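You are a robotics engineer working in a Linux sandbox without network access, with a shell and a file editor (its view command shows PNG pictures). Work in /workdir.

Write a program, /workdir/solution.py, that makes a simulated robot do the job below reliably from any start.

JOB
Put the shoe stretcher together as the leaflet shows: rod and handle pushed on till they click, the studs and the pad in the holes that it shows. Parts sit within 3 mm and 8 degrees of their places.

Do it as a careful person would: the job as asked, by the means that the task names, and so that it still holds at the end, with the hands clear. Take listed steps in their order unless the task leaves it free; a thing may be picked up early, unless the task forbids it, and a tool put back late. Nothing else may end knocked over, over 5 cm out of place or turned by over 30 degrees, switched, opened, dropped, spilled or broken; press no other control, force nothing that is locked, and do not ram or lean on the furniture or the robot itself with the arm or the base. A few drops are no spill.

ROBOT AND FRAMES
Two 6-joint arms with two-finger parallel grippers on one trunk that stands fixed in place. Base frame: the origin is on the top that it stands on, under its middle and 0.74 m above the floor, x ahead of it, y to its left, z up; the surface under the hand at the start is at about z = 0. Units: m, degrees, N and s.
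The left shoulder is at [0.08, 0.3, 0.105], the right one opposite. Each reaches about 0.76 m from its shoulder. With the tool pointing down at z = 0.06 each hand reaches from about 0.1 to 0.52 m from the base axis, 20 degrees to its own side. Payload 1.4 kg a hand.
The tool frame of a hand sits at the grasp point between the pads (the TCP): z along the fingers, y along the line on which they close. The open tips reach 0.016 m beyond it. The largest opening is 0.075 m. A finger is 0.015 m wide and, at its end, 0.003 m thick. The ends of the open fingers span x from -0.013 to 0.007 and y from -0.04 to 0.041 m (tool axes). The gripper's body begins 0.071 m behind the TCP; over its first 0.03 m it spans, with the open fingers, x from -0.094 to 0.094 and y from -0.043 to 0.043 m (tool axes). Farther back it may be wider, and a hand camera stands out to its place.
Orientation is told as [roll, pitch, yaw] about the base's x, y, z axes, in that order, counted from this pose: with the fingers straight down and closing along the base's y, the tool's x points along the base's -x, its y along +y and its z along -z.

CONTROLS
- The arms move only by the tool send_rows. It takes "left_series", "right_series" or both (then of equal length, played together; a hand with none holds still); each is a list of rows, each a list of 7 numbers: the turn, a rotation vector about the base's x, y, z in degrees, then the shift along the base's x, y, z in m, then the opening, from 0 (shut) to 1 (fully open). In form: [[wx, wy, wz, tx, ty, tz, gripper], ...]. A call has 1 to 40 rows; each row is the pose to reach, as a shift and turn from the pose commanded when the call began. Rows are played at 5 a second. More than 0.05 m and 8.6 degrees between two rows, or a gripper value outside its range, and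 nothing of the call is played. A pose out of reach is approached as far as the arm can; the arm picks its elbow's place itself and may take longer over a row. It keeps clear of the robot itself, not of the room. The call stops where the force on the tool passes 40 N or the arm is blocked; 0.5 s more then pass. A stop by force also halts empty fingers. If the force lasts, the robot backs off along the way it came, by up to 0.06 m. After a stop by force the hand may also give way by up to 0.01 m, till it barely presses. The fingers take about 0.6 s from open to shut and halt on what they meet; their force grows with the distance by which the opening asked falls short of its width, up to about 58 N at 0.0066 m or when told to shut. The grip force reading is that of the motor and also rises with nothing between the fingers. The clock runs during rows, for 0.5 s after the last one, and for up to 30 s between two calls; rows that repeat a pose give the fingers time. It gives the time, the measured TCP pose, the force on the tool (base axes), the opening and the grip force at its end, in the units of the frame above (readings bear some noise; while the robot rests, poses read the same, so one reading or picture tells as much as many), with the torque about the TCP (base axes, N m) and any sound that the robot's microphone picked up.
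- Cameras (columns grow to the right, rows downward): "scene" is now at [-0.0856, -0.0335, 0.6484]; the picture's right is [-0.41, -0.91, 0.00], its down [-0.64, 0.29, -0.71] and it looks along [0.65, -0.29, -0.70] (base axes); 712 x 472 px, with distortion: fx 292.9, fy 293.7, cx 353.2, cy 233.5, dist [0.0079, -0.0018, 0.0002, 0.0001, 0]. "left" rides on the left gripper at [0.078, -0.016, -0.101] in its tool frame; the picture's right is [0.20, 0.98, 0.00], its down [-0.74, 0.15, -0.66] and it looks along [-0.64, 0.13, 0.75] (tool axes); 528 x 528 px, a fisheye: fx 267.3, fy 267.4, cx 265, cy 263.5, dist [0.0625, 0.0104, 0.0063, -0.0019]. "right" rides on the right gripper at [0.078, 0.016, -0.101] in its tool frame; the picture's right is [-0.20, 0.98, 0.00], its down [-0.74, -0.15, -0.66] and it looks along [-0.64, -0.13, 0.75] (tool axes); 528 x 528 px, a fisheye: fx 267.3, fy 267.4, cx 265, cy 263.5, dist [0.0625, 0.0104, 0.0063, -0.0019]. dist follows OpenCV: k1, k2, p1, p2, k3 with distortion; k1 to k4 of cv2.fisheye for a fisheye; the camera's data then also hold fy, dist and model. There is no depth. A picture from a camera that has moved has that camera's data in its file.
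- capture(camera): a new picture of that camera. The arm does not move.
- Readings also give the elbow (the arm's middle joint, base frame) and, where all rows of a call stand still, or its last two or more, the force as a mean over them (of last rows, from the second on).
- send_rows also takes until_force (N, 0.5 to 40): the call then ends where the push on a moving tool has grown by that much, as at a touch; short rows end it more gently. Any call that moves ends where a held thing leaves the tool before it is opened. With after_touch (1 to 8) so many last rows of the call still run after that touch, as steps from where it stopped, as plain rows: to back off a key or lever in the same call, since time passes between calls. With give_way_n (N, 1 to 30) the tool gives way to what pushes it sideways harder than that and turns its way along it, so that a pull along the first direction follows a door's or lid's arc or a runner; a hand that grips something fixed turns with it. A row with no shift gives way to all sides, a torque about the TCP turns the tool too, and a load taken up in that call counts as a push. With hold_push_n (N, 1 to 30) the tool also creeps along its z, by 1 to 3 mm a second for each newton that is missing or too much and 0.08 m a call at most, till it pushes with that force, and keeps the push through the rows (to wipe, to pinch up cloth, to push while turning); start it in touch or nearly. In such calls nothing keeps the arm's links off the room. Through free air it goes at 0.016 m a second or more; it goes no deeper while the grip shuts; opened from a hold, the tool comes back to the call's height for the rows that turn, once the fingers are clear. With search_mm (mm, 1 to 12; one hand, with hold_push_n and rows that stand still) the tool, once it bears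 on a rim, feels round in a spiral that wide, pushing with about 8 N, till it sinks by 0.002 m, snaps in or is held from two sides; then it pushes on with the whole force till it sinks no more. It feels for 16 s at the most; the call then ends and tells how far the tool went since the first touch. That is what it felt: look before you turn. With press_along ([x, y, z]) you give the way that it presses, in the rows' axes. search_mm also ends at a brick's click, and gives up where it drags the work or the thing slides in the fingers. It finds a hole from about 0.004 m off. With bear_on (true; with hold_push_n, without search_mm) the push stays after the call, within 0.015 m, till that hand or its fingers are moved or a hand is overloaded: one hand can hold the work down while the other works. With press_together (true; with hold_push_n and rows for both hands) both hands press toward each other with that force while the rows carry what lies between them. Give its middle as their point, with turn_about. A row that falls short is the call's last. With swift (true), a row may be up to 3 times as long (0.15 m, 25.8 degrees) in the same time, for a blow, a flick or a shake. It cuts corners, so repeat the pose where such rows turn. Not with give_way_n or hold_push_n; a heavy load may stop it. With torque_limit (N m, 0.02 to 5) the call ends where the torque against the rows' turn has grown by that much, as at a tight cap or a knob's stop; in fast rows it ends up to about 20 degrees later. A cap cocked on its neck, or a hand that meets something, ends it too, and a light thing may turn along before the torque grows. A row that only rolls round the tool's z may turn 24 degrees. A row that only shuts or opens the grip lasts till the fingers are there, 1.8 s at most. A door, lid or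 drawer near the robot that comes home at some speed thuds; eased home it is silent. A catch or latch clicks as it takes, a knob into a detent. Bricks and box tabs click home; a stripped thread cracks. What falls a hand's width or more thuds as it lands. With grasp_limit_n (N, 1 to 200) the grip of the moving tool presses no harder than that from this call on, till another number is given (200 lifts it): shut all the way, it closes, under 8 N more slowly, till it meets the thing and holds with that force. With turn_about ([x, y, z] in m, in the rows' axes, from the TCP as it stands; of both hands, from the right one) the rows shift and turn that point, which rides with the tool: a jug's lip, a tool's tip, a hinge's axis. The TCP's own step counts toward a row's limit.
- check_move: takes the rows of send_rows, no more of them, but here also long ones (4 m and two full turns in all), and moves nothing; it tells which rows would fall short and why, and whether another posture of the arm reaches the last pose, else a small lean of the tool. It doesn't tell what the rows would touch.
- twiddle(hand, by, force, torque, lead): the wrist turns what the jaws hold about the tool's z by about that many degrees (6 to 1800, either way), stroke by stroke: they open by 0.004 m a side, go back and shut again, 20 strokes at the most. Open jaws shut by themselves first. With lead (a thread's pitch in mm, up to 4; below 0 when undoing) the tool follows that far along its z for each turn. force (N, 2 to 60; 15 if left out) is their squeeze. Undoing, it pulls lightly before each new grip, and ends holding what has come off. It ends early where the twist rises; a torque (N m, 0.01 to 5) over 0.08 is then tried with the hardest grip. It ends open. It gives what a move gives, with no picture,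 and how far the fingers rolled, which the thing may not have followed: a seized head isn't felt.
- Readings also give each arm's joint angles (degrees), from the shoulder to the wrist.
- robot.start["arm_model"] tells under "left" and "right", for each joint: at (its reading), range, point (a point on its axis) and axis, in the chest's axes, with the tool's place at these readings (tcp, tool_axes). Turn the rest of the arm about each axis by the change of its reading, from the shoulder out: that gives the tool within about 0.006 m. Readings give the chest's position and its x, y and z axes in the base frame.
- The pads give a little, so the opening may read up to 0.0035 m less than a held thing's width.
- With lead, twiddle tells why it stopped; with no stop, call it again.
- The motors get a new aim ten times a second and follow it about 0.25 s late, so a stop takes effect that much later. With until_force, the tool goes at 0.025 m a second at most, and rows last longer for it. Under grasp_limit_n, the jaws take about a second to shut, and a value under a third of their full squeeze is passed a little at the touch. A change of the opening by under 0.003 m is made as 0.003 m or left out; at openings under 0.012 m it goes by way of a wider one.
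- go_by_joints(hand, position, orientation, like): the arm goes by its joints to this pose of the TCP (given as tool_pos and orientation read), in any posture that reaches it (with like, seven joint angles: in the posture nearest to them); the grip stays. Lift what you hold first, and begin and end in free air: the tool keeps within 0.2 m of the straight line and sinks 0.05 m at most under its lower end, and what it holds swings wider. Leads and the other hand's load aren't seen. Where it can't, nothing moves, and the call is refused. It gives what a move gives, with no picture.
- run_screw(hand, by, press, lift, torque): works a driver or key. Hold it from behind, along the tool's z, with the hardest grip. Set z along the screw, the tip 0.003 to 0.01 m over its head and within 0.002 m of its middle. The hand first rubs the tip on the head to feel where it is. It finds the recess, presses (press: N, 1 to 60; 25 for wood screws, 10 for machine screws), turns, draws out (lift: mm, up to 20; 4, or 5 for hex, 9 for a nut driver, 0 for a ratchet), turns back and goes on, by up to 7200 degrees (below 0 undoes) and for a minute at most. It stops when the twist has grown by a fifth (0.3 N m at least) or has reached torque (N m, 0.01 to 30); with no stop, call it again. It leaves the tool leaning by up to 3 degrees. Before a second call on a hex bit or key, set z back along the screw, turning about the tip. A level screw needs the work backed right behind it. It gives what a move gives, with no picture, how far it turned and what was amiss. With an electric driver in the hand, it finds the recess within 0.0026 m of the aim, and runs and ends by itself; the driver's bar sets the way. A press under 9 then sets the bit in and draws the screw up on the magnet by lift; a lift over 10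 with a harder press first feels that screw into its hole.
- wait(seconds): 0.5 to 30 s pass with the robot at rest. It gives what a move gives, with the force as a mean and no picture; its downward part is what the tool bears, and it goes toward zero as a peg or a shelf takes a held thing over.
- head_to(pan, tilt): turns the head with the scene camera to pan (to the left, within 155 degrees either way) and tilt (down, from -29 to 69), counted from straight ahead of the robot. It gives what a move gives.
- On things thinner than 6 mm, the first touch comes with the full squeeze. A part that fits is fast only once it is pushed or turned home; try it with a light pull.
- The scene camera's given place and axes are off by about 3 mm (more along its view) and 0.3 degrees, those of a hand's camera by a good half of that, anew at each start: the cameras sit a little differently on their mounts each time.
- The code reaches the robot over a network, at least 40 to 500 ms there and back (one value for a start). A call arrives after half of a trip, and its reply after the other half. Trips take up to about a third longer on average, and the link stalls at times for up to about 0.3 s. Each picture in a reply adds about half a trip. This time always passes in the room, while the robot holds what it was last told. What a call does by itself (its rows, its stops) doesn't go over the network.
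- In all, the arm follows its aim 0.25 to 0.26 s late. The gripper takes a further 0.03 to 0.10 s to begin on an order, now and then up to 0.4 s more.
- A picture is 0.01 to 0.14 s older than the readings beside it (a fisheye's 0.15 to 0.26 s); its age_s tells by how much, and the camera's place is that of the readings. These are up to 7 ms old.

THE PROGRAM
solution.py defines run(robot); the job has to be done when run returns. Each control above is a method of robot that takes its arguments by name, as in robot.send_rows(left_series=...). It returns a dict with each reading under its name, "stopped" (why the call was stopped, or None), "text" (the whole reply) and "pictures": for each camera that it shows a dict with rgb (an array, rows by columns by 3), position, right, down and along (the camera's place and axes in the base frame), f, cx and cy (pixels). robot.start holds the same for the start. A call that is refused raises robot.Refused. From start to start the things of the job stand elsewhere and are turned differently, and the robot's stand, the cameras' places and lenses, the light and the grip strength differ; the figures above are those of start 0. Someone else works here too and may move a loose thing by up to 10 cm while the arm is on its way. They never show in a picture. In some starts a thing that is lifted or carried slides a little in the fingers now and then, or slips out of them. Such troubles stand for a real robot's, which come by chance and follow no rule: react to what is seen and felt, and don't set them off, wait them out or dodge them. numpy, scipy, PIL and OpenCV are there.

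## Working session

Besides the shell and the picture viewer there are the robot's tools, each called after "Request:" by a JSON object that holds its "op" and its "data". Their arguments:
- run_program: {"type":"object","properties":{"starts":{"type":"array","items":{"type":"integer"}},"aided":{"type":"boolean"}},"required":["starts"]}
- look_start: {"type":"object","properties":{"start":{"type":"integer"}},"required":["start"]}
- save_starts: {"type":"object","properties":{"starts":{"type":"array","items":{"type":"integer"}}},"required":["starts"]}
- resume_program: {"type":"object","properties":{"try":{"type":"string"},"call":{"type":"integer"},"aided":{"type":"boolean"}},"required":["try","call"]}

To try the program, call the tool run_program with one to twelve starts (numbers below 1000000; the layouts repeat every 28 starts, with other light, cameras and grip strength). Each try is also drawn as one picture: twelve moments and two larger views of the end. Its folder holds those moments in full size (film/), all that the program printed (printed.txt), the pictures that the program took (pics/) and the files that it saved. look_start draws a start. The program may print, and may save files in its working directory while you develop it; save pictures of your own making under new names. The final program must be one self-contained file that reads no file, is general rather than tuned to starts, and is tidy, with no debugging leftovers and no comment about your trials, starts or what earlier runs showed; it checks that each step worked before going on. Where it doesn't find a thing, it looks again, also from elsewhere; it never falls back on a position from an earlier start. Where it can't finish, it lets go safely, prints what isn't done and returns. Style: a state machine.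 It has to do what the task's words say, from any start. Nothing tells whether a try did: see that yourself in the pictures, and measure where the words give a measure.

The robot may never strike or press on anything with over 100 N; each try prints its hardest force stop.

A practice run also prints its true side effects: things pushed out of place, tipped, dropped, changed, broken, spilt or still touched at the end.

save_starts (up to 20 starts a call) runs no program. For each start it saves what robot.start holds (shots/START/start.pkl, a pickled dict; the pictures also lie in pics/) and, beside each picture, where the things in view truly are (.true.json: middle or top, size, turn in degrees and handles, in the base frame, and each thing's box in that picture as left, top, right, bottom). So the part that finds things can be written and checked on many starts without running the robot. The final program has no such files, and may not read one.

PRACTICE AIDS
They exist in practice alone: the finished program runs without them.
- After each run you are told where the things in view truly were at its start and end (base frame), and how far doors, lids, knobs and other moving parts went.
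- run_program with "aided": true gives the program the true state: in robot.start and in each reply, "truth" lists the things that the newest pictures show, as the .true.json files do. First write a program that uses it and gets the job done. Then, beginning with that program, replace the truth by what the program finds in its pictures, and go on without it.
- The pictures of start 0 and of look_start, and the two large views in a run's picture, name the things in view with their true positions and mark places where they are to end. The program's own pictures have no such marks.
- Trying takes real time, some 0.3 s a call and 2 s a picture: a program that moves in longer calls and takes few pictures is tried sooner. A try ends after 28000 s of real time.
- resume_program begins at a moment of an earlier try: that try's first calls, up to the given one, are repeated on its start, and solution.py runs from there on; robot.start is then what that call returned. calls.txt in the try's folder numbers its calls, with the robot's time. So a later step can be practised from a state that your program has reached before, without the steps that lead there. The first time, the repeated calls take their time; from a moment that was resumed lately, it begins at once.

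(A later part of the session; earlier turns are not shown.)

```bash
cd /workdir && cat src/c_vision.py
```

```text
# ---------------------------------------------------------------- pictures

MAT_COLOUR = np.array([85.0, 97.0, 90.0])


def ramp(values, zero, one):
    return np.clip((values - zero) / (one - zero), 0, 1)


def sample(image, pixels):
    flat = pixels.reshape(len(pixels), -1, 2).astype(np.float32)
    values = cv2.remap(image, flat[..., 0], flat[..., 1], cv2.INTER_LINEAR, borderMode=cv2.BORDER_REPLICATE)
    return values.reshape(pixels.shape[:-1] + image.shape[2:])


class Picture:
    """One picture with its lens; colours are judged relative to the green mat's."""

    def __init__(self, camera, data):
        self.camera = camera
        self.raw = np.asarray(data["rgb"], np.float32)
        self.size = np.array(self.raw.shape[1::-1])
        self.focal = np.array([data["f"], data["fy"]])
        self.centre = np.array([data["cx"], data["cy"]])
        self.fisheye = data["model"] == "fisheye"
        self.bend = np.array(data["dist"][:4] if self.fisheye else [*data["dist"][:2], 0, 0])
        self.given_pose = frame(data["right"], data["along"], data["position"])
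        self.balance(MAT_COLOUR)

    def balance(self, mat_colour, saturation=1.0):
        self.rgb = cv2.GaussianBlur(self.raw, (0, 0), 0.6) * (MAT_COLOUR / mat_colour).astype(np.float32)
        logs = np.log(self.rgb + 4) - np.log(MAT_COLOUR + 4).astype(np.float32)
        self.tones = (logs[..., 0] - logs[..., 1]) / saturation, (logs[..., 2] - logs[..., 1]) / saturation, logs[..., 1]
        self.masks = {}

    def _distort(self, t):
        k, s = self.bend, t * t
        return t * (1 + s * (k[0] + s * (k[1] + s * (k[2] + s * k[3]))))

    def pixels(self, points):
        """Where points in the camera's frame appear."""
        off = np.hypot(points[..., 0], points[..., 1])
        angle = np.minimum(np.arctan2(off, points[..., 2]), 1.4)
        radius = self._distort(angle if self.fisheye else np.tan(np.minimum(angle, 1.1)))
        return points[..., :2] * (radius / np.maximum(off, 1e-12))[..., None] * self.focal + self.centre

    def rays(self, pixels):
        plane = (pixels - self.centre) / self.focal
        radius = np.linalg.norm(plane, axis=-1, keepdims=True)
        grid = np.linspace(0, 1.9 if not self.fisheye else 1.4, 1500)
        t = np.interp(radius, self._distort(grid), grid)
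        angle = t if self.fisheye else np.arctan(t)
        return np.concatenate([unit(plane) * np.sin(angle), np.cos(angle)], axis=-1)

    def shows(self, pixels, border=4):
        inside = ((pixels > border) & (pixels < self.size - 1 - border)).all(-1)
        return inside & (np.linalg.norm(pixels - self.centre, axis=-1) < 305) if self.fisheye else inside

    def mask(self, colour):
        """How well each pixel has one of the named colours, from 0 to 1."""
        if colour not in self.masks:
            self.masks[colour] = self._judge(colour, *self.tones).astype(np.float32)
        return self.masks[colour]

    def _judge(self, colour, red, blue, light):
        if colour == "mat":
            return ramp(red - 0.3 * blue, 0.16, 0.05) * ramp(np.abs(blue), 0.22, 0.10) * ramp(light, -1.2, -0.8)
        if colour == "wood":
            return (ramp(red - 0.5 * blue, 0.16, 0.34) * ramp(red + blue, 0.55, 0.35) * ramp(blue, -0.70, -0.52)
                    * ramp(light, -1.1, -0.7))
        if colour == "beech":
            return self.mask("wood") * ramp(red, 0.32, 0.39)
        if colour == "brass":
            return ramp(blue + 0.6 * red, -0.17, -0.38) * ramp(blue, -0.35, -0.55)
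        if colour == "red":
            return ramp(red + blue, 0.35, 0.70) * ramp(red, 0.4, 0.65)
        if colour == "blue":
            return ramp(blue - red, 0.2, 0.5)
        if colour == "steel":
            return ramp(red, 0.04, 0.11) * ramp(red - blue, 0.55, 0.35) * ramp(red, 0.33, 0.26) * ramp(light, -0.6, -0.4)
        if colour == "hole":
            around = cv2.morphologyEx(np.ascontiguousarray(self.rgb[..., 0]), cv2.MORPH_CLOSE, np.ones((27, 27)))
            return ramp(self.rgb[..., 0] / (around + 1), 0.75, 0.45)
        grey = ramp(blue, -0.16, -0.05) * ramp(blue, 0.40, 0.28) * ramp(red, 0.45, 0.3)
        if colour == "finger":
            return ramp(light, -0.15, -0.4) * ramp(blue, -0.35, -0.2) * ramp(np.abs(red - 0.15), 0.35, 0.2)
        if colour == "black":
            return grey * ramp(light, 0.05, -0.2) * np.maximum(ramp(red + blue, 0.03, 0.12), ramp(light, -0.45, -0.7))
        return grey * ramp(light, 0.15, 0.4)

    def find_edges(self, pixels, normals, reach, colour):
        """Along each outward normal, the offset at which `colour` ends, and how sure that is.

        Sureness is -1 where the colour goes on past the outline, so that there is nothing to be seen.
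        """
        steps = np.arange(-math.ceil(reach.max()) - 2.5, math.ceil(reach.max()) + 2.6, 0.5)
        line = pixels[:, None] + steps[:, None] * normals[:, None]
        along = (normals[:, ::-1] * [1, -1])[:, None]
        signal = 300 * self.tones[0][..., None].repeat(2, -1) if colour == "steel" else self.rgb  # steel mirrors lamps
        rgb = sum(sample(signal, line + k * along) for k in (-1, 0, 1)) / 3
        mask = sample(self.mask(colour), line)
        slope = (rgb[:, 7:-3] - rgb[:, 3:-7])
        slope = np.linalg.norm(slope - 0.45 * slope.mean(-1, keepdims=True), axis=-1)
        inner, outer = np.maximum(mask[:, :-10], mask[:, 2:-8]), np.minimum(mask[:, 10:], mask[:, 8:-2])
        sure = (inner - outer) * ramp(slope, 3, 12)
        steps = steps[5:-5]
        peak = (slope[:, 1:-1] >= slope[:, :-2]) & (slope[:, 1:-1] > slope[:, 2:])
        near = np.abs(steps[1:-1]) / reach[:, None]
        score = sure[:, 1:-1] * peak * (near <= 1) * (1 - 0.5 * near) * np.minimum(slope[:, 1:-1], 60) ** 0.3
        rows, best = np.arange(len(pixels)), score.argmax(1) + 1
        before, at, after = (slope[rows, best + k] for k in (-1, 0, 1))
        offset = steps[best] + 0.25 * (before - after) / np.minimum(before - 2 * at + after, -1e-6)
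        sure = np.where(score[rows, best - 1] > 0, sure[rows, best], 0)
        blank = mask[:, np.abs(np.abs(np.arange(mask.shape[1]) - mask.shape[1] // 2) - 5) <= 1].min(1) > 0.25
        return offset, np.where(sure > 0.25, sure, -1.0 * blank)


# ---------------------------------------------------------------- the world as the robot believes it

class Body:
    """A rigid thing, placed relative to a parent: another body, a hand or the base (None)."""

    def __init__(self, name, solids, states):
        self.name, self.solids, self.states = name, solids, states
        self.parent = None
        self.local = None


class Outline:
    """Points on the visible outline of one solid in one picture."""

    def __init__(self, body, solid, points, normals):
        self.body, self.solid, self.points, self.normals = body, solid, points, normals


class Match:
    """How a thing's outline agrees with a picture: points on an edge, points that tell anything, all points."""

    def __init__(self, agreed=0, telling=0, shown=0):
        self.agreed, self.telling, self.shown = agreed, telling, shown
        self.share = agreed / max(telling, 0.5 * shown, 1)

    def __add__(self, other):
        return Match(self.agreed + other.agreed, self.telling + other.telling, self.shown + other.shown)

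    def confirms(self):
        return self.agreed >= 12 and self.share >= 0.6

    def refutes(self):
        return self.telling >= 15 and self.agreed < 0.4 * self.telling


class World:
    """A Kalman filter over the places of all things and over the errors of arms and cameras.

    An arm's errors are its joints' offsets, their sag under the arm's weight, a shift of its foot,
    a slack that fades as it moves, and its camera's seat. Pictures correct everything together, by
    matching the outlines of the things' models to colour edges.
    """

    ARM_SPREAD = np.concatenate([
        np.array([1.5, 1.5, 1.5, 3, 3, 3]) * DEG, np.array([0, 0.6, 0.6, 6, 6, 0]) * 1e-3, [5 * MM] * 3,
        [0.25 * DEG] * 3, [0.8 * MM] * 3, [0.2 * DEG] * 3, [1.3 * MM, 1.3 * MM, 2.5 * MM]])
    OFFSET, SAG, FOOT, SLACK, SEAT = slice(0, 6), slice(6, 12), slice(12, 15), slice(15, 21), slice(21, 27)
    USUAL_SAG = np.array([0, 1, 1, 10, 10, 0]) * 1e-3
    SCENE_SPREAD = np.array([0.3 * DEG] * 3 + [3 * MM, 3 * MM, 5 * MM])

    def __init__(self, start):
        count = len(self.ARM_SPREAD)
        self.states = {"left": slice(0, count), "right": slice(count, 2 * count),
                       "scene": slice(2 * count, 2 * count + 6)}
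        first = 2 * count + 6
        self.bodies = {name: Body(name, solids, slice(first + 6 * i, first + 6 * i + 6))
                       for i, (name, solids) in enumerate(SHAPES.items())}
        self.errors = np.zeros(first)
        for side in SIDES:
            self.errors[self.states[side]][self.SAG] = self.USUAL_SAG
        spread = np.concatenate([self.ARM_SPREAD, self.ARM_SPREAD, self.SCENE_SPREAD, np.zeros(6 * len(SHAPES))])
        self.cov = np.diag(spread ** 2)
        self.joints = {side: read_joints(start, side) for side in SIDES}
        self.opening = {side: start[side + "_opening"] for side in SIDES}
        self.mount = {side: inverse(read_tool(start, side)) @ Picture(side, start["pictures"][side]).given_pose
                      for side in SIDES}
        self.mount_readings = {side: 0 for side in SIDES}
        self.colours = {}

    # -- arms

    def learn_mount(self, picture):
        """Averages the readings of a camera's place on its hand."""
        side = picture.camera
        self.mount_readings[side] += 1
        old, new = self.mount[side], inverse(Chain(side, self.joints[side]).tool) @ picture.given_pose
        self.mount[side] = nudged(old, step_between(old, new) / self.mount_readings[side])

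    def take_readings(self, reply):
        for side in SIDES:
            q = read_joints(reply, side)
            travel = np.abs(q - self.joints[side]).max()
            self.joints[side], self.opening[side] = q, reply[side + "_opening"]
            self.loosen_arm(side, math.exp(-travel / (25 * DEG) - 0.01))

    def loosen_arm(self, side, keep):
        slack = np.arange(self.states[side].start, self.states[side].stop)[self.SLACK]
        self.errors[slack] *= keep
        self.cov[slack] *= keep
        self.cov[:, slack] *= keep
        self.cov[slack, slack] += (1 - keep ** 2) * self.ARM_SPREAD[self.SLACK] ** 2

    def true_chain(self, side, q):
        errors = self.errors[self.states[side]]
        return Chain(side, q + errors[self.OFFSET] + errors[self.SAG] * Chain(side, q).weight_torques())

    def hand_at(self, side, q):
        """Where the hand truly is when the joints read q."""
        errors = self.errors[self.states[side]]
        tool = shift(errors[self.FOOT]) @ self.true_chain(side, q).tool
        return tool @ nudged(np.eye(4), errors[self.SLACK])

    def rough_joints(self, side, tools):
        """The joint readings for one pose of the hand or many, but for the arm's sag."""
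        errors = self.errors[self.states[side]]
        bare = shift(-errors[self.FOOT]) @ tools @ inverse(nudged(np.eye(4), errors[self.SLACK]))
        return solve_joints(side, bare) - errors[self.OFFSET]

    def joints_for(self, side, tool):
        """The joint readings that truly bring the hand to a pose."""
        q = self.rough_joints(side, tool)
        return q - self.errors[self.states[side]][self.SAG] * Chain(side, q).weight_torques()

    # -- poses and how they depend on the state

    def pose(self, name):
        if name is None:
            return np.eye(4)
        if name in SIDES:
            return self.hand_at(name, self.joints[name])
        return self.pose(self.bodies[name].parent) @ self.bodies[name].local

    def relative(self, name, to):
        return inverse(self.pose(to)) @ self.pose(name)

    def twists(self, name):
        result = np.zeros((6, len(self.cov)))
        if name in SIDES:
            own, tool = result[:, self.states[name]], self.pose(name)
            own[:, self.OFFSET] = self.true_chain(name, self.joints[name]).twists()
            own[:, self.SAG] = own[:, self.OFFSET] * Chain(name, self.joints[name]).weight_torques()
            own[3:, self.FOOT] = np.eye(3)
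            own[:, self.SLACK] = twist_matrix(tool[:3, :3], tool[:3, 3])
        elif name is not None:
            body = self.bodies[name]
            result = self.twists(body.parent)
            result[:, body.states] = twist_matrix(self.pose(body.parent)[:3, :3], self.pose(name)[:3, 3])
        return result

    def camera_pose(self, picture):
        if picture.camera == "scene":
            return picture.given_pose @ nudged(np.eye(4), self.errors[self.states["scene"]])
        return self.pose(picture.camera) @ self.hand_camera(picture.camera)

    def hand_camera(self, side):
        return self.mount[side] @ nudged(np.eye(4), self.errors[self.states[side]][self.SEAT])

    def camera_twists(self, picture):
        pose = self.camera_pose(picture)
        own = twist_matrix(pose[:3, :3], pose[:3, 3])
        if picture.camera == "scene":
            result = self.twists(None)
            result[:, self.states["scene"]] = own
        else:
            result = self.twists(picture.camera)
            result[:, self.states[picture.camera]][:, self.SEAT] = own
        return result

    def snapshot(self):
        return self.errors.copy(), self.cov.copy(), {n: (b.parent, b.local) for n, b in self.bodies.items()}

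    def restore(self, snapshot):
        self.errors, self.cov = snapshot[0].copy(), snapshot[1].copy()
        for name, (parent, local) in snapshot[2].items():
            self.bodies[name].parent, self.bodies[name].local = parent, local

    def _step(self, step):
        self.errors = self.errors + step[:len(self.errors)]
        for body in self.known():
            body.local = nudged(body.local, step[body.states])

    def root(self, name):
        """The hand that carries a thing, or None."""
        while name in self.bodies:
            name = self.bodies[name].parent
        return name

    def family(self, name):
        """A thing and all that is on it."""
        return [name] + [member for body in self.known() if body.parent == name for member in self.family(body.name)]

    def known(self):
        return [body for body in self.bodies.values() if self.is_known(body.name)]

    def is_known(self, name):
        body = self.bodies.get(name)
        return body is None or (body.local is not None and self.is_known(body.parent))

    # -- changing beliefs about bodies

    def place(self, name, parent, local, spread):
        """Forgets a body's past. `spread`: turns and shifts in the parent's axes."""
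        body = self.bodies[name]
        body.parent, body.local = parent, local
        self.cov[body.states] = 0
        self.cov[:, body.states] = 0
        self.loosen(name, spread)

    def loosen(self, name, spread):
        states = self.bodies[name].states
        self.cov[states, states] += np.diag(np.square(spread))

    def attach(self, name, parent):
        """Gives a body a new parent; it stays where it is."""
        body, change = self.bodies[name], np.eye(len(self.cov))
        change[body.states] = self._steps(name, parent)
        self.cov = change @ self.cov @ change.T
        body.parent, body.local = parent, self.relative(name, parent)

    def constrain(self, name, reference, misfit):
        """Tells the filter that misfit(pose relative to `reference`) is 0, give or take 1."""
        pose = self.relative(name, reference)
        value = np.asarray(misfit(pose))
        slopes = np.transpose([(misfit(nudged(pose, 1e-6 * e)) - value) / 1e-6 for e in np.eye(6)])
        slopes = slopes @ self._steps(name, reference)
        gain = self.cov @ slopes.T @ np.linalg.inv(slopes @ self.cov @ slopes.T + np.eye(len(value)))
        self.cov = self.cov - gain @ slopes @ self.cov
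        self._step(-gain @ value)

    def _steps(self, name, reference):
        """How a body's pose relative to another depends on the state."""
        axes = twist_matrix(self.pose(reference)[:3, :3], self.pose(name)[:3, 3])
        return np.linalg.solve(axes, self.twists(name) - self.twists(reference))

    # -- seeing

    def placed_solids(self, camera=None):
        """(owner, solid, pose) of all that is known; of the robot, all that this camera can see."""
        result = []
        for body in self.known():
            result += [(body.name, *entry) for entry in part_solids(body.name, self.pose(body.name))]
        for side in SIDES:
            hand = self.pose(side)
            result += [(side, solid, hand @ pose) for solid, pose in hand_solids(side, self.opening[side])
                       if side != camera or solid is not CAMERA_BLOCK]
            if side != camera:
                result += [(side + " arm", solid, pose)
                           for solid, pose in arm_solids(self.true_chain(side, self.joints[side]))]
        return result

    @staticmethod
    def hidden(points, eye, solids, owner=None, own_solid=None):
        """Which points have something in front of them, or a like-coloured part of their body behind."""
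        result = np.zeros(len(points), bool)
        distance = np.linalg.norm(points - eye, axis=1)
        rays = (points - eye) / distance[:, None]
        for name, solid, pose in solids:
            if solid is own_solid or not solid.opaque or (name == owner and solid.colour is None):
                continue
            margin = solid.margin if name != owner else -3 * solid.roughness * (not own_solid.opaque)
            to_centre = carry(pose, solid.centre) - eye
            near = ~result & (to_centre @ to_centre - (rays @ to_centre) ** 2 < (solid.radius + margin) ** 2)
            if near.any():
                enter, leave = solid.span(carry(inverse(pose), eye), rays[near] @ pose[:3, :3], margin)
                blends = name == owner and solid.colour == own_solid.colour
                result[near] = (enter < leave) & (leave > 0) & (blends | (enter < distance[near] - 0.4 * MM))
        return result

    def outlines(self, picture, names):
        camera = self.camera_pose(picture)
        solids = self.placed_solids(picture.camera)
        result = []
        for name, solid, pose in solids:
            if name not in names or solid.colour is None or not solid.samples:
                continue
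            points, normals = solid.outline(carry(inverse(pose), camera[:3, 3]), 2.5 / picture.focal[0])
            points, normals = carry(pose, points), normals @ pose[:3, :3].T
            keep = picture.shows(picture.pixels(carry(inverse(camera), points)))
            keep[keep] = ~self.hidden(points[keep], camera[:3, 3], solids, name, solid)
            keep = np.flatnonzero(keep)
            if len(keep) > 2:
                keep = keep[::1 + len(keep) // solid.samples]
                result.append(Outline(name, solid, points[keep], normals[keep]))
        return result

    def colours_on(self, picture, name, xs, ys, z):
        """The colours at the visible ones of a grid of points on a thing."""
        camera = self.camera_pose(picture)
        points = carry(self.pose(name), box(np.arange(*xs, 0.012), np.arange(*ys, 0.012), (z,)))
        pixels = picture.pixels(carry(inverse(camera), points))
        keep = picture.shows(pixels) & ~self.hidden(points, camera[:3, 3], self.placed_solids(picture.camera))
        return sample(cv2.blur(picture.raw, (3, 3)), pixels[keep]) if keep.any() else np.zeros((0, 3))

    def balance(self, picture):
        """Sets the picture's colours by the mat and the rack, wherever enough of them shows."""
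        mat, saturation = self.colours.get(picture.camera, (None, 1.0))
        colours = self.colours_on(picture, "board", (-0.27, 0.28), (-0.005, 0.14), 0.001)
        if len(colours) > (5 if mat is None else 40):
            redness = (colours[:, 0] + 1) / (colours[:, 1] + 1)
            mat = np.median(colours[redness < np.percentile(redness, 30) + 0.06], axis=0)
            colours = self.colours_on(picture, "rack", (-0.27, 0.28), (-0.045, 0.05), 0.009) if self.is_known("rack") else []
            if len(colours) > 40:
                logs = np.log(colours * MAT_COLOUR / mat + 4) - np.log(MAT_COLOUR + 4)
                saturation = float(np.clip(np.median(logs[:, 0] - logs[:, 1]) / 0.30, 0.75, 1.3))
            self.colours[picture.camera] = mat, saturation
        picture.balance(MAT_COLOUR if mat is None else mat, saturation)

    def measure(self, picture, outline, slopes, reach):
        """For each outline point: how far outside it the edge lies (pixels), and how sure that is."""
        local = carry(inverse(self.camera_pose(picture)), outline.points)
        outward = outline.normals @ self.camera_pose(picture)[:3, :3]
        pixels = picture.pixels(local)
        normals = unit(picture.pixels(local + 1e-5 * outward) - pixels)
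        spread = np.sqrt(np.maximum(np.einsum("ij,ij->i", slopes @ self.cov, slopes), 0))
        offset, sure = picture.find_edges(pixels, normals, np.minimum(3 * spread + 2.5, reach), outline.solid.colour)
        seen = picture.rays(pixels + offset[:, None] * normals)
        return picture.focal[0] * np.einsum("ij,ij->i", seen, outward), sure

    def fit(self, picture, names, reaches=(24, 14, 8, 4, 2.5, 2.5), passive=(), start=None):
        """Corrects the state by the outlines of the named things and gives the Match of each.

        The search for edges narrows through `reaches` (pixels) and begins a step `start` from the
        present state. `passive` things are only compared.
        """
        prior, total = self.snapshot(), np.zeros(len(self.cov)) if start is None else start
        self._step(total)
        for reach in reaches:
            eye, camera_twists = self.camera_pose(picture)[:3, 3], self.camera_twists(picture)
            twists = {name: self.twists(name) - camera_twists for name in names}
            information, pull = np.zeros_like(self.cov), np.zeros(len(self.cov))
            matched = {name: np.zeros(3) for name in names}
            for outline in self.outlines(picture, names):
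                scale = picture.focal[0] / np.linalg.norm(outline.points - eye, axis=1, keepdims=True)
                slopes = scale * np.hstack([np.cross(outline.points, outline.normals), outline.normals])
                slopes = slopes @ twists[outline.body]
                offset, sure = self.measure(picture, outline, slopes, reach)
                noise = np.hypot(0.6, outline.solid.roughness * scale[:, 0])
                weight = np.maximum(sure, 0) * (outline.body not in passive) / (noise ** 2 + (reach / 10) ** 2)
                weight /= 1 + (offset / np.maximum(reach / 3, noise)) ** 2
                target, common = offset + slopes @ total, weight @ slopes
                share = 1 / (weight.sum() + 1 / outline.solid.blur ** 2)  # an outline may seem evenly too wide
                information += slopes.T @ (weight[:, None] * slopes) - share * np.outer(common, common)
                pull += (weight * target) @ slopes - share * common * (weight @ target)
                matched[outline.body] += [np.sum((sure > 0) & (np.abs(offset) < 0.6 + noise)), np.sum(sure >= 0), len(sure)]
            cov = np.linalg.solve(np.eye(len(total)) + prior[1] @ information, prior[1])
            total = cov @ pull
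            self.restore(prior)
            self._step(total)
        self.cov = (cov + cov.T) / 2
        return {name: Match(*counts) for name, counts in matched.items()}
```

```bash
cd /workdir && cat src/c2_search.py src/d_motion.py
```

```text
# ---------------------------------------------------------------- searching a picture

def grid(centre, radius, step):
    """Level places within a radius of a centre."""
    line = np.arange(-math.floor(radius / step), math.floor(radius / step) + 1) * step
    offsets = box(line, line, (0,))
    return centre + offsets[np.linalg.norm(offsets, axis=1) <= radius]


def open_view(world, picture, name):
    """1 where the picture may show a thing, 0 where the robot or another known thing is."""
    result = np.ones(picture.raw.shape[:2], np.uint8)
    to_camera = inverse(world.camera_pose(picture))
    for owner, solid, pose in world.placed_solids(picture.camera):
        if owner not in (name, "board", "rack") and solid.opaque:
            points = carry(to_camera @ pose, solid.outline(inverse(to_camera @ pose)[:3, 3], 0.01)[0])
            points = points[points[:, 2] > 0.2 * np.linalg.norm(points, axis=1)]
            if len(points) > 2:
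                cv2.fillConvexPoly(result, cv2.convexHull(np.round(picture.pixels(points)).astype(np.int32)), 0)
    return result * picture.shows(np.stack(np.meshgrid(*map(np.arange, picture.size)), -1), border=0)


def rank_poses(world, picture, name, attitudes, places, blur):
    """Tries a thing in each attitude at each place; gives (score, pose) of each attitude's best place.

    The score is the length of outline, in pixels, that has the thing's colour inside and not outside.
    `blur` (m) is how far from the outline the colours are looked at.
    """
    camera, free = world.camera_pose(picture), open_view(world, picture, name)
    to_camera, middle = inverse(camera), places.mean(0)
    masks = {colour: (picture.mask(colour) - 0.5) * free for colour in {s.colour for s in SHAPES[name]} - {None, "hole"}}
    result = []
    for attitude in attitudes:
        pose, scores = shift(middle) @ attitude, np.zeros(len(places))
        own = [(name, *entry) for entry in part_solids(name, pose)]
        for _, solid, at in own:
            if solid.colour in masks and solid.samples:
                spacing = max(solid.radius / 6, 1.5 * MM) / np.linalg.norm(middle - camera[:3, 3])
                points, normals = solid.outline(carry(inverse(at), camera[:3, 3]), spacing)
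                points, normals = carry(at, points), normals @ at[:3, :3].T
                shown = ~world.hidden(points, camera[:3, 3], own, name, solid)
                for side in (-1, 1) if shown.any() else ():
                    probes = (points + side * min(blur, solid.thickness / 2) * normals)[shown] + (places - middle)[:, None]
                    pixels = picture.pixels(carry(to_camera, probes))
                    scores -= side * spacing * picture.focal[0] * sample(masks[solid.colour], pixels).sum(1)
        result.append((scores.max(), shift(places[scores.argmax()]) @ attitude))
    return sorted(result, key=lambda entry: -entry[0])


def find_board(world, picture):
    """The board's rough pose, from a view of the top from above: the greenest area is the mat."""
    step = 0.006
    xs, ys = np.arange(-0.2, 1.0, step), np.arange(-0.9, 0.9, step)
    places = box(xs, ys, (MAT_HEIGHT,)).reshape(len(xs), len(ys), 3)
    pixels = picture.pixels(carry(inverse(world.camera_pose(picture)), places))
    free = sample(open_view(world, picture, "board").astype(np.float32), pixels) > 0.9
    colours = sample(cv2.medianBlur(picture.raw, 5), pixels)
    green = np.log((colours[..., 1] + 4) / (colours[..., 0] + 4))
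    greenest = free & (green >= np.percentile(green[free], 97.5))
    picture.balance(np.median(colours[greenest], axis=0))
    mat = ((sample(picture.mask("mat"), pixels) - 0.5) * free).astype(np.float32)
    offsets = box(*[np.arange(-60, 61) * step] * 2, (0,)).reshape(121, 121, 3)
    best = (0, None)
    for yaw in np.arange(0, 360, 3) * DEG:
        u, v, _ = np.moveaxis(offsets @ turn(yaw * EZ)[:3, :3], -1, 0)
        template = 2.0 * ((abs(u) < 0.29) & (v > -0.03) & (v < 0.157)) - ((abs(u) < 0.32) & (abs(v) < 0.18))
        template -= 2.0 * (np.hypot((u + 0.144) / 0.076, (v - 0.04) / 0.039) < 1)
        scores = cv2.filter2D(mat, -1, template.astype(np.float32), borderType=cv2.BORDER_CONSTANT) * step ** 2
        if scores.max() > best[0]:
            best = (scores.max(), shift(places.reshape(-1, 3)[scores.argmax()]) @ turn(yaw * EZ))
    return best[1] if best[0] > 0.04 else None


# ---------------------------------------------------------------- moving

OTHER = {"left": "right", "right": "left"}
JOINT_MARGIN = 2 * DEG
ROW_LENGTH, ROW_TURN = 0.035, 6.5 * DEG
TRAVEL_GAP = 0.025
# A joint sticks anywhere near its aim. Shaking the aim, ever less, leaves the joint in the middle.
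SHAKE = np.array([0.6, 1.5, -1.3, 1.2, 1.2, 1.2]) * DEG
FADING = [1, -0.9, 0.8, -0.7, 0.6, -0.52, 0.44, -0.36, 0.28, -0.2, 0.1, 0, 0]


class Trouble(Exception):
    """A step did not go as planned."""


class Obstacles:
    """All that an arm and its load must not touch."""

    def __init__(self, world, side, ignore=(), extra=()):
        self.world, self.side = world, side
        self.load = [(solid, world.relative(body.name, side)) for body in world.known()
                     if world.root(body.name) == side and body.name not in ignore
                     for solid in body.solids if solid.opaque]
        solids = [(solid, np.eye(4)) for solid in FIXTURES] + list(extra)
        solids += [(solid, pose) for name, solid, pose in world.placed_solids()
                   if solid.opaque and name not in (*ignore, side + " arm") and world.root(name) != side]
        self.planes = [solid.planes @ inverse(pose) - [0, 0, 0, solid.margin] for solid, pose in solids]
        self.probes = [carry(pose, solid.probes) for solid, pose in solids]
        self.margins = [solid.margin for solid, _ in solids]
        self.all_planes = np.vstack(self.planes)
        self.firsts = np.cumsum([0] + [len(planes) for planes in self.planes[:-1]])

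    def solids_gap(self, solids, enough):
        """The least distance of the placed solids from the obstacles, or `enough`."""
        centres = np.array([[*carry(pose, solid.centre), 1] for solid, pose in solids])
        least = np.maximum.reduceat(centres @ self.all_planes.T, self.firsts, axis=1)
        least -= np.array([[solid.radius + solid.margin] for solid, _ in solids])
        result = enough
        for i, j in zip(*np.nonzero(least < enough)):
            solid, pose = solids[i]
            planes = self.planes[j] @ pose
            gap = (solid.probes @ planes[:, :3].T + planes[:, 3]).max(1).min() - solid.margin
            if gap < result + solid.radius:
                inner = solid.clearance(carry(inverse(pose), self.probes[j])).min()
                result = min(result, gap, inner - solid.margin - self.margins[j])
        return result

    def gap(self, q, opening, enough=TRAVEL_GAP):
        """The least distance of the arm, its hand and its load from anything, or `enough`."""
        if joint_room(q) < JOINT_MARGIN:
            return -1.0
        hand = self.world.hand_at(self.side, q)
        limbs = arm_solids(self.world.true_chain(self.side, q))
        solids = [(solid, hand @ pose) for solid, pose in hand_solids(self.side, opening) + self.load]
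        points = np.vstack([carry(pose, solid.corners) for solid, pose in solids])
        own = min(solid.clearance(carry(inverse(pose), points)).min() for solid, pose in limbs[:2])
        return min(own + 0.01, self.solids_gap(solids + limbs[2:], enough))


def dense(side, corners, length=ROW_LENGTH, angle=ROW_TURN):
    """Joint angles along straight lines from corner to corner, in short steps; without the first corner."""
    path = []
    for start, end in zip(corners, corners[1:]):
        tools = [Chain(side, q).tool for q in np.linspace(start, end, 7)]
        steps = max(max(np.linalg.norm(b[:3, 3] - a[:3, 3]) / length, np.linalg.norm(turn_between(a, b)) / angle)
                    for a, b in zip(tools, tools[1:]))
        path += list(np.linspace(start, end, 2 + int(6 * steps))[1:])
    return path


def find_route(obstacles, start, goal, opening, dice):
    """Corners of a way that leaves all things more room the farther it is from its ends, or None."""
    side = obstacles.side
    ends = [(Chain(side, q).tool[:3, 3], obstacles.gap(q, opening) - 1.5 * MM) for q in (start, goal)]

    def is_free(corners):
        path = dense(side, corners, 0.015, 5 * DEG)[:-1]
        for i in sorted(range(len(path)), key=lambda i: i % 5):
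            place = Chain(side, path[i]).tool[:3, 3]
            need = min(TRAVEL_GAP, *(gap + 0.2 * np.linalg.norm(place - end) for end, gap in ends))
            if obstacles.gap(path[i], opening, need) < need:
                return False
        return True

    def raised(q, angle):
        return q - angle * np.eye(6)[1]

    if is_free([start, goal]):
        return [start, goal]
    for first, last in ((6, 6), (12, 12), (0, 15), (15, 0), (22, 22)):
        corners = [start, raised(start, first * DEG), raised(goal, last * DEG), goal]
        if is_free(corners):
            return corners
    reached = [[start]], [[goal]]
    for attempt in range(600):
        near, far = reached[attempt % 2], reached[1 - attempt % 2]
        way = near[dice.integers(len(near))]
        corner = way[-1] + dice.normal(0, 18 * DEG, 6) * dice.uniform(0.2, 1.3) + dice.uniform(0, 0.4) * (far[0][0] - way[-1])
        if joint_room(corner) > 3 * JOINT_MARGIN and obstacles.gap(corner, opening) >= TRAVEL_GAP and is_free([way[-1], corner]):
            near.append(way + [corner])
            for rest in sorted(far, key=lambda other: len(other) + np.abs(other[-1] - corner).sum())[:2]:
                if is_free([corner, rest[-1]]):
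                    corners = near[-1] + rest[::-1]
                    return corners[::-1] if attempt % 2 else corners
    return None


class Rig:
    """The robot's controls, in terms of the world model."""

    def __init__(self, robot):
        self.robot, self.world = robot, World(robot.start)
        self.reply = robot.start
        self.aim = dict(self.world.joints)
        self.asked_opening = {side: MAX_OPENING for side in SIDES}
        self.shakes = {side: 0 for side in SIDES}
        self.dice = np.random.default_rng(0)
        self.heard = []

    def call(self, control, **arguments):
        try:
            self.reply = getattr(self.robot, control)(**arguments)
        except self.robot.Refused as refusal:
            raise Trouble(f"{control} was refused: {refusal}") from None
        self.world.take_readings(self.reply)
        self.heard.append(str(self.reply.get("heard", "")))

    def play(self, paths, **options):
        """Plays paths of joint angles; they follow on the arms' present aims."""
        count = max(len(path) for path in paths.values())
        size = 40 if max(np.abs(np.array(path) - path[0]).max() for path in paths.values()) < 50 * DEG else 22
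        for first in range(0, count, size):
            series = {}
            for side, path in paths.items():
                start = Chain(side, self.aim[side]).tool
                aims = [path[min(i, len(path) - 1)] for i in range(first, min(first + size, count))]
                tools = [Chain(side, q).tool for q in aims]
                grip = float(np.clip(self.asked_opening[side] / MAX_OPENING, 0, 1))
                series[side + "_series"] = [[*map(float, turn_between(start, tool) / DEG),
                                             *map(float, tool[:3, 3] - start[:3, 3]), grip] for tool in tools]
                self.aim[side] = aims[-1]
            self.call("send_rows", **series, **options)
            if self.reply["stopped"]:
                self.aim.update({side: self.world.joints[side] for side in paths})
                raise Trouble(f"a move was stopped: {self.reply['stopped']}")

    def set_opening(self, side, opening):
        self.asked_opening[side] = opening
        self.play({side: [self.aim[side]] * 5})

    def joints_for(self, side, tool):
        q = self.world.joints_for(side, tool)
        if joint_room(q) < JOINT_MARGIN / 2:
            raise Trouble(f"the {side} hand can't reach its goal")
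        return q

    def travel(self, side, goal, ignore=()):
        """Goes round all things to the joint angles `goal`."""
        opening = max(self.world.opening[side], self.asked_opening[side])
        corners = find_route(Obstacles(self.world, side, ignore), self.world.joints[side], goal, opening, self.dice)
        if corners is None:
            raise Trouble(f"no free way for the {side} hand")
        self.shakes[side] = 0
        self.play({side: dense(side, [self.aim[side]] + corners[1:]) + [goal] * 3})

    def line(self, side, tool, step=0.012):
        """The path along which the hand goes straight from its aim to a pose."""
        start = self.world.hand_at(side, self.aim[side])
        way = np.concatenate([turn_between(start, tool), tool[:3, 3] - start[:3, 3]])
        count = 1 + int(max(np.linalg.norm(way[:3]) / (4 * DEG), np.linalg.norm(way[3:]) / step))
        return [self.joints_for(side, nudged(start, way * (i + 1) / count)) for i in range(count)]

    def move(self, side, tool, step=0.012):
        path = self.line(side, tool, step)
        self.play({side: path + path[-1:] * 2})

    def settle(self, side, tool, strength=1.0):
        """Goes straight to a pose, shakes the joints into place and learns how far they rest off their aims."""
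        path = self.line(side, tool)
        self.shakes[side] = 1 if len(path) > 2 else self.shakes[side] + 1
        self.play({side: path + [path[-1] + k * strength * SHAKE for k in FADING]})
        self.aim[side] = self.aim[side] + (self.world.joints[side] - self.aim[side]) * max(1 / self.shakes[side], 0.5)

    def glide(self, side, tool, step=1.5 * MM, strength=0.8):
        """Goes slowly straight to a pose; the shaking keeps the joints from sticking and parts from jamming."""
        path = self.line(side, tool, step)
        shaken = [q + (-1) ** (len(path) - i) * strength * SHAKE for i, q in enumerate(path)]
        self.play({side: shaken + [path[-1] + k * strength * SHAKE for k in FADING[2:]]})

    def capture(self, camera):
        picture = Picture(camera, self.robot.capture(camera=camera)["pictures"][camera])
        if camera in SIDES:
            self.world.learn_mount(picture)
        if self.world.is_known("board"):
            self.world.balance(picture)
        return picture


def pushing(side, q, force, point):
    """The aim at which an arm that stands at q exerts `force` at `point`."""
    return q + Chain(side, q).torques(force, point) / STIFFNESS
```

```bash
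cd /workdir && cat src/e_plan.py src/f_job.py dev/xl.py dev/x6.py dev/x5.py dev/x4.py
```

```text
# ---------------------------------------------------------------- planning grips

UP = frame(EZ, -EX, (0, 0, 0))
TIP_LENGTH, TIP_HALF_WIDTH = 15.35 * MM, 6 * MM
CLICK_FORCE = 34.0
HOVER = 0.06


class Part:
    """How a part is held and where it belongs in the toe block's frame. Lengths in millimetres.

    width: between the fingers. stations: where along its x it may be taken. tips: where the fingertips
    end, below its axis (lying parts) or above the head's underside (standing ones). entry: how far it
    is engaged when home. spins: by how much it may be rolled about its x. push: the force that seats it.
    """

    def __init__(self, seat, width, stations, tips, entry, spins, push, standing=False):
        self.seat = shift(np.array(seat) * MM) @ (UP if standing else np.eye(4))
        self.width, self.tips, self.entry = width * MM, tips * MM, entry * MM
        self.stations, self.spins = np.array(stations) * MM, np.array(spins) * DEG
        self.push, self.standing, self.short = push, standing, 4 * MM * standing

    def grips(self):
        """(cost, tool pose in the part's frame) of each way to hold it."""
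        for pitch, flip, station in itertools.product(np.arange(-60, 61, 10) * DEG, (0, 1), self.stations):
            attitude = turn(pitch * EY) @ FINGERS_DOWN @ turn(flip * math.pi * EZ)
            corner = TIP_HALF_WIDTH * math.sin(abs(pitch))
            if self.standing:
                tips = inverse(UP) @ shift(-0.5 * TIP_HALF_WIDTH * math.sin(pitch), 0, self.tips + 0.5 * corner)
            else:
                tips = shift(station, 0, corner - self.tips)
            cost = (pitch / (40 * DEG)) ** 2 * (1 + 3 * self.standing) + 1.5 * flip + abs(station - self.stations[0]) / 0.05
            if not (flip and self.standing):
                yield cost, tips @ attitude @ shift(0, 0, -TIP_LENGTH)


def button(hole, width):
    return Part(HOLES[hole], width, [0], 1.5, 13, range(-180, 180, 15), 20, standing=True)


PARTS = {
    "rod": Part((-20.7, 0, 0), 8, [85, 70, 55, 100], 7, 20.7, [0, 15, -15, 30, -30, 45, -45], CLICK_FORCE),
    "spacer": Part((5.8, 0, 0), 23.5, [20], 5, 116.5, [0, 15, -15, 30, -30], 0),
    "heel": Part((45.8, 0, 0), 52.4, [20], 2, 76.5, [0], 0),
    "handle": Part((100.3, 0, 0), 52.6, [25.8], 7, 22, [0], CLICK_FORCE),
    "stud1": button(0, 16), "stud2": button(3, 16), "stud3": button(4, 16), "pad": button(6, 27.4),
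}


def backed_off(tool, distance):
    return tool @ shift(0, 0, -distance)


def strain(q):
    """How awkward a posture is: near a joint's limit, or with a stretched elbow."""
    if joint_room(q) < JOINT_MARGIN:
        return math.inf
    room = np.minimum(q - JOINT_LOW, JOINT_HIGH - q)
    return float(np.sum(np.maximum(1 - room / (12 * DEG), 0) ** 2) + max(1 - room[2] / (45 * DEG), 0) * 2)


def best_pose(obstacles, candidates, opening, least_gap, limit=math.inf):
    """Of (cost, tool poses) candidates, the cheapest whose poses are all free: (cost, first pose) or None."""
    world, side = obstacles.world, obstacles.side
    ranked = []
    for cost, tools in candidates:
        qs = []
        for tool in tools:
            qs.append(world.joints_for(side, tool))
            if cost + strain(qs[-1]) >= limit:
                break
        else:
            ranked.append((cost + max(map(strain, qs)), tools[0], qs))
    best = None
    for cost, tool, qs in sorted(ranked, key=lambda entry: entry[0]):
        if cost >= limit:
            break
        gap = math.inf
        for q in qs:
            gap = min(gap, obstacles.gap(q, opening, least_gap + 4 * MM)) if gap >= least_gap else gap
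        cost += 0.5 * (1 - (gap - least_gap) / (4 * MM))
        if gap >= least_gap and cost < limit:
            best, limit = (cost, tool), cost
    return best


def push_aim(world, side, tool, force, point):
    """The aim at which a hand that stays at `tool` exerts `force` at `point`."""
    q = world.joints_for(side, tool)
    return None if q is None else q + world.true_chain(side, q).torques(force, point) / STIFFNESS


def spin_cost(part, spin):
    return 0 if part.standing else (spin / (30 * DEG)) ** 2


def pick_poses(part, pose, grip):
    for spin in part.spins:
        tool = pose @ turn(spin * EX) @ grip
        yield spin_cost(part, spin), [tool, shift(0.025 * EZ) @ tool, backed_off(tool, HOVER)]


def mount_poses(world, side, part, seat, grip):
    for spin in part.spins:
        tool = seat @ shift(part.short * EX) @ turn(spin * EX) @ grip
        start = shift((part.entry + 0.01) * seat[:3, 0]) @ tool
        if joint_room(push_aim(world, side, tool, -part.push * seat[:3, 0], seat[:3, 3])) > 0:
            yield spin_cost(part, spin), [tool, start, backed_off(tool, 0.04)]


def plan_mount(world, side, name, ignore=()):
    """The best way to take a part and put it straight on: (cost, tool at the pick, tool at the seat) or None."""
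    part, pose = PARTS[name], world.pose(name)
    pose = pose if part.standing else righted(pose)
    seat = world.pose("toe") @ part.seat
    at_pick = Obstacles(world, side, ignore)
    at_seat = Obstacles(world, side, (name, *ignore), part_solids(name, seat @ shift(part.short * EX)))
    best = (math.inf,)
    for cost, grip in sorted(part.grips(), key=lambda entry: entry[0]):
        pick = best_pose(at_pick, pick_poses(part, pose, grip), min(part.width + 0.016, MAX_OPENING), 0.5 * MM, best[0] - cost)
        if pick:
            mount = best_pose(at_seat, mount_poses(world, side, part, seat, grip), part.width + 0.008, 0.5 * MM,
                              best[0] - cost - pick[0])
            if mount:
                best = (cost + pick[0] + mount[0], pick[1], mount[1])
    return best if len(best) > 1 else None


def plan_hold(world, side, ignore=()):
    """The best grip on the toe block's nose: (cost, tool) or None."""
    toe, candidates = world.pose("toe"), []
    for pitch, flip in itertools.product(np.arange(-65, 66, 5) * DEG, (0, 1)):
        corner = TIP_HALF_WIDTH * math.sin(abs(pitch))
        tool = (toe @ shift(-0.139, 0, corner - 0.020) @ turn(pitch * EY) @ FINGERS_DOWN @ turn(flip * math.pi * EZ)
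                @ shift(0, 0, -TIP_LENGTH))
        if joint_room(push_aim(world, side, tool, CLICK_FORCE * toe[:3, 0] - 10 * EZ, tool[:3, 3])) > 0:
            candidates.append((((pitch + 45 * DEG) / (30 * DEG)) ** 2 + flip, [tool, backed_off(tool, HOVER)]))
    return best_pose(Obstacles(world, side, ignore), candidates, MAX_OPENING, 0.5 * MM)


# ---------------------------------------------------------------- the job

FLAT = np.array([0.1 * DEG, 0.1 * DEG, 1 * DEG, 1 * MM, 1 * MM, 0.1 * MM])
ON_RACK = {"rod": shift(-0.086, -0.009, 0.0237), "spacer": shift(0.115, -0.009, 0.0262), "handle": shift(0.222, 0.015, 0.0252),
           "stud1": shift(-0.1644, -0.03, 0.0237) @ UP, "stud2": shift(-0.2124, -0.03, 0.0237) @ UP,
           "stud3": shift(-0.2604, -0.03, 0.0237) @ UP, "pad": shift(-0.2353, 0.03, 0.0237) @ UP}


def spread(degrees, millimetres):
    return np.concatenate([np.broadcast_to(degrees, 3) * DEG, np.broadcast_to(millimetres, 3) * MM])


class Job:
    def __init__(self, robot):
        self.rig = Rig(robot)
        self.world = self.rig.world
        self.picture = None
        self.holder = None

    def look(self, camera):
        self.picture = self.rig.capture(camera)
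        names = [body.name for body in self.world.known()]
        if camera in SIDES and camera != self.holder and all(self.world.root(name) != camera for name in names):
            names.append(camera)
        return self.world.fit(self.picture, names, (40, 24, 14, 8, 4, 2.5, 2.5))

    def survey(self):
        world = self.world
        picture = self.rig.capture("scene")
        world.place("board", None, find_board(world, picture), spread([0, 0, 3], [10, 10, 0]))
        world.balance(picture)
        world.place("rack", "board", shift(0, -0.09, 0), 2 * FLAT)
        world.place("toe", "board", shift(-0.068, 0.04, 0.024), 3 * FLAT)
        for name, pose in ON_RACK.items():
            world.place(name, "rack", pose, spread(0.7, [1, 0.5, 0.4]))
        world.fit(picture, ["board", "rack", "toe"])
        board = world.pose("board")
        ranked = rank_poses(world, picture, "leaflet", [turn(EZ * (heading(board[:3, 0]) + a * DEG)) for a in range(-12, 13, 3)],
                            grid(carry(board, [0, 0.3, -0.009]), 0.08, 0.008), 0.012)
        world.place("leaflet", None, ranked[0][1], spread([0, 0, 2], [6, 6, 0]))
        ranked = rank_poses(world, picture, "heel", [turn(EZ * a * DEG) @ shift(-0.0275, 0, 0.024) for a in range(0, 360, 15)],
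                            grid(carry(board, [0.25, 0.06, 0]), 0.09, 0.004), 0.004)
        world.place("heel", None, ranked[0][1], FLAT * [1, 1, 15, 5, 5, 1])
        self.look("scene")

    def miss(self, side, goal):
        return carry(inverse(goal), self.world.pose(side)[:3, 3])

    def approach(self, side, goal, tolerance=1.0 * MM):
        """Brings the open hand to a pose that the function `goal` tells anew after each look."""
        rig = self.rig
        rig.travel(side, rig.joints_for(side, backed_off(goal(), HOVER)))
        self.look(side)
        rig.move(side, backed_off(goal(), 0.035))
        self.look(side)
        rig.settle(side, backed_off(goal(), 0.018))
        self.look(side)
        for attempt in range(4):
            rig.settle(side, goal(), 0.7)
            self.look(side)
            print("   approach miss", self.miss(side, goal()) / MM, turn_between(goal(), self.world.pose(side)) / DEG)
            if np.linalg.norm(self.miss(side, goal())) < tolerance:
                break

    def hold_toe(self, side):
        plan = plan_hold(self.world, side)
        grip = inverse(self.world.pose("toe")) @ plan[1]
        self.approach(side, lambda: self.world.pose("toe") @ grip, 2 * MM)
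        self.rig.set_opening(side, 0.056)
        self.rig.glide(side, self.world.pose("toe") @ shift(0.006, 0, 0) @ grip)
        q = self.rig.aim[side]
        tips = carry(self.world.hand_at(side, q), TIP_LENGTH * EZ)
        self.rig.play({side: [pushing(side, q, -12 * k * EZ, tips) for k in (0.1, 0.2, 0.3, 0.5, 0.7, 1, 1, 1)]})
        self.holder = side
        self.world.loosen("toe", 2 * FLAT)
        self.look(side)

    def lying(self, name):
        return self.world.pose(name) if PARTS[name].standing else righted(self.world.pose(name))

    def pick(self, side, name, tool):
        world, rig, part = self.world, self.rig, PARTS[name]
        grip = inverse(self.lying(name)) @ tool
        rig.set_opening(side, min(part.width + 0.018, MAX_OPENING))
        self.approach(side, lambda: self.lying(name) @ grip)
        rig.set_opening(side, 0)
        print("   closed", world.opening[side], rig.reply[side + "_grasp_force"])
        world.attach(name, side)
        world.loosen(name, spread([2, 0.7, 4], [0.4, 2, 0.4]))
        station = part.stations[0] * EX
        world.constrain(name, lambda pose: np.array([carry(pose, station)[1] / (0.2 * MM), pose[1, 0] / (0.5 * DEG)]))
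        rig.move(side, shift(0.03 * EZ) @ world.pose(side), 0.008)
        world.loosen("rack", FLAT)
        world.loosen(name, spread(0.5, 0.2))
        self.look(side)
def seat_error(w, name):
    rel = inverse(w.pose('toe') @ PARTS[name].seat) @ w.pose(name)
    return 'at %s tilt %s' % (rel[:3, 3] / MM, rel[1:3, 0] / DEG)
def goal_for(job, side, name, x, z=0, y=0):
    w = job.world
    seat = w.pose('toe') @ PARTS[name].seat @ shift(x, y, z)
    tool = seat @ job.grip
    part = tool @ w.relative(name, side)
    fix = turn(np.cross(part[:3, 0], seat[:3, 0]))
    return shift(seat[:3, 3]) @ fix @ shift(-part[:3, 3]) @ tool
def report(job, name, tag=''):
    w = job.world
    print(tag, seat_error(w, name), 'err', truth_err(w, name), 'toe', truth_err(w, 'toe'), 'toe on board', w.relative('toe', 'board')[:3, 3] / MM, '%.1f' % (heading(w.relative('toe', 'board')[:3, 0]) / DEG), 'F', job.rig.reply['right_ft_force'], job.rig.reply['left_ft_force'])
def tr(name):
    return [{k: v for k, v in t.items() if k not in ('box', 'name', 'size')} for t in DEV['truth'] if TRUE_NAME[name] in t['name']]
def release(job, side, name, loose):
    w, rig = job.world, job.rig
    rig.set_opening(side, min(PARTS[name].width + .012, MAX_OPENING))
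    w.attach(name, 'toe')
    rig.move(side, backed_off(w.pose(side), .04))
    w.place(name, 'toe', PARTS[name].seat if loose is None else w.bodies[name].local, spread(.5, [1, .3, .3]) if loose is None else loose)
    w.loosen('toe', 2 * FLAT)
    job.look(side); report(job, name, 'released'); print(tr(name), tr('toe'))
def fetch(job, side, name):
    w = job.world
    cost, pick, mount = plan_mount(w, side, name)
    job.grip = inverse(w.pose('toe') @ PARTS[name].seat @ shift(PARTS[name].short * EX)) @ mount
    job.pick(side, name, pick)
    print('picked', truth_err(w, name), tr(name))
def align(job, side, name):
    w, rig, e = job.world, job.rig, PARTS[name].entry
    goal = lambda *a: goal_for(job, side, name, *a)
    rig.travel(side, rig.joints_for(side, goal(e + .025) if PARTS[name].standing else goal(e + .02, .025)))
    job.look(side); report(job, name)
    for x in (.010, .004, .004):
        rig.settle(side, goal(e + x))
        job.look(side); report(job, name); print(tr(name))
def unhold(job):
    w, rig, side = job.world, job.rig, job.holder
    rig.set_opening(side, MAX_OPENING)
    q = w.joints[side]
    rig.play({side: list(np.linspace(rig.aim[side], q, 5)[1:])})
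    rig.move(side, shift(.02 * EZ) @ backed_off(w.pose(side), .05))
    job.holder = None
def resolve_heel(job):
    w, pic = job.world, job.picture
    centre = carry(w.pose('heel'), (.0275, 0, 0)) * [1, 1, 0] + MAT_HEIGHT * EZ
    ranked = rank_poses(w, pic, 'heel', [turn(EZ * a * DEG) @ shift(-0.0275, 0, 0.024) for a in range(0, 360, 15)], grid(centre, .025, .003), .003)
    snap = w.snapshot(); res = []
    for score, pose in ranked[:8]:
        w.place('heel', None, pose, FLAT * [1, 1, 8, 3, 3, 1])
        r = w.fit(pic, ['heel'])['heel']
        res.append((r[0], w.pose('heel'))); print('  hyp %.0f yaw %.0f -> %.0f share %.2f/%d' % (score, heading(pose[:3, 0]) / DEG, heading(w.pose('heel')[:3, 0]) / DEG, *r))
        w.restore(snap)
    w.place('heel', None, max(res, key=lambda e: e[0])[1], FLAT * [1, 1, 4, 3, 3, 1])
_goal_for = goal_for
def goal_for(job, side, name, x, z=0, y=0):
    if name in ('heel', 'handle'):
        return job.world.pose('toe') @ PARTS[name].seat @ shift(x, y, z) @ inverse(job.world.relative(name, side))
    return _goal_for(job, side, name, x, z, y)
def push(job, side, name, top, stop=True):
    w, rig, other = job.world, job.rig, job.holder
    q0 = dict(w.joints); axis = w.pose('toe')[:3, 0]; mouth = w.pose(name)[:3, 3]
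    tips = carry(w.pose(other), TIP_LENGTH * EZ); t0 = {s: w.pose(s) for s in SIDES}
    rest = dict(rig.aim)
    def aims(f):
        return {side: rest[side] + w.true_chain(side, q0[side]).torques(-f * axis, mouth) / STIFFNESS,
                other: rest[other] + w.true_chain(other, q0[other]).torques(f * axis, tips) / STIFFNESS}
    f0 = 0; rig.heard.clear()
    for f in list(range(3, top + 1, 3)) + [0]:
        if f and stop and any(rig.heard): continue
        n = 1 + int(abs(f - f0) / 1.5)
        fs = list(np.linspace(f0, f, n + 1)[1:]) + [f]; f0 = f
        rig.play({s: [aims(k)[s] for k in fs] for s in SIDES})
        R = w.pose('toe')[:3, :3]
        print(f, *[x for s in (side, other) for x in (s, (w.pose(s)[:3, 3] - t0[s][:3, 3]) @ R / MM, turn_between(t0[s], w.pose(s)) @ R / DEG, np.array(rig.reply[s + '_ft_force']) @ R)])
    w.loosen('toe', 2 * FLAT); w.loosen_arm(side, .3)
    job.look(side); report(job, name, 'pushed'); print(tr(name), tr('toe'))
def run(robot):
    job = resumed(robot, '/workdir/runs/017_start6/ck_aligned.pkl'); w = job.world; rig = job.rig
    axis = w.pose('toe')[:3, 0]
    report(job, 'heel', 'before')
    t0 = w.pose('right')
    rig.call('send_rows', right_series=[[0] * 7] * 3, hold_push_n=8, search_mm=4, press_along=[float(v) for v in -axis])
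    print(rig.reply['text'])
    R = w.pose('toe')[:3, :3]
    print((w.pose('right')[:3, 3] - t0[:3, 3]) @ R / MM, turn_between(t0, w.pose('right')) @ R / DEG)
    w.loosen('toe', 2 * FLAT)
    job.look('right'); report(job, 'heel', 'after'); print(tr('heel'), tr('toe'))
    rig.call('send_rows', right_series=[[0] * 7] * 3, hold_push_n=8, press_along=[float(v) for v in -axis])
    print(rig.reply['text'])
    print((w.pose('right')[:3, 3] - t0[:3, 3]) @ R / MM, turn_between(t0, w.pose('right')) @ R / DEG)
    job.look('right'); report(job, 'heel', 'after'); print(tr('heel'), tr('toe'))
def run(robot):
    job = resumed(robot, '/workdir/runs/015_start6/ck_aligned.pkl'); w = job.world; rig = job.rig
    np.set_printoptions(precision=2)
    rig.settle('right', shift(.03 * EZ) @ w.pose('right'))
    rig.settle('right', w.pose('right'))
    print('q', w.joints['right'] / DEG)
    for j in (3, 4, 5, 0, 1, 2):
        a0 = rig.aim['right'].copy(); q0 = w.joints['right'].copy(); r0 = np.delete(np.array(rig.reply['right_joint angles']), 2)
        for s in (.2, .4, .6, .9, 1.2, .9, .6, .3, 0, -.3, -.6, 0):
            rig.play({'right': [a0 + s * DEG * np.eye(6)[j]] * 2})
            print(j + 1, s, (w.joints['right'] - q0) / DEG, np.delete(np.array(rig.reply['right_joint angles']), 2) - r0)
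def run(robot):
    job = resumed(robot, '/workdir/runs/016_start6/ck_spacer.pkl'); w = job.world; rig = job.rig
    fetch(job, 'right', 'heel')
    job.hold_toe('left')
    align(job, 'right', 'heel')
    checkpoint(job, 'aligned')
    for x in (.066, .04, 0):
        rig.glide('right', goal_for(job, 'right', 'heel', x, .001), .002)
        w.loosen('toe', FLAT)
        job.look('right'); report(job, 'heel', x); print(tr('heel'), tr('toe'))
    push(job, 'right', 'heel', 9)
    release(job, 'right', 'heel', None)
    checkpoint(job, 'heel')
    fetch(job, 'right', 'handle')
    align(job, 'right', 'handle')
    checkpoint(job, 'aligned2')
    for x in (.012, 0):
        rig.glide('right', goal_for(job, 'right', 'handle', x), .002)
        w.loosen('toe', FLAT)
        job.look('right'); report(job, 'handle', x); print(tr('handle'), tr('toe'))
    checkpoint(job, 'entered')
    push(job, 'right', 'handle', 33)
    unhold(job)
    release(job, 'right', 'handle', None)
    checkpoint(job, 'handle')
```

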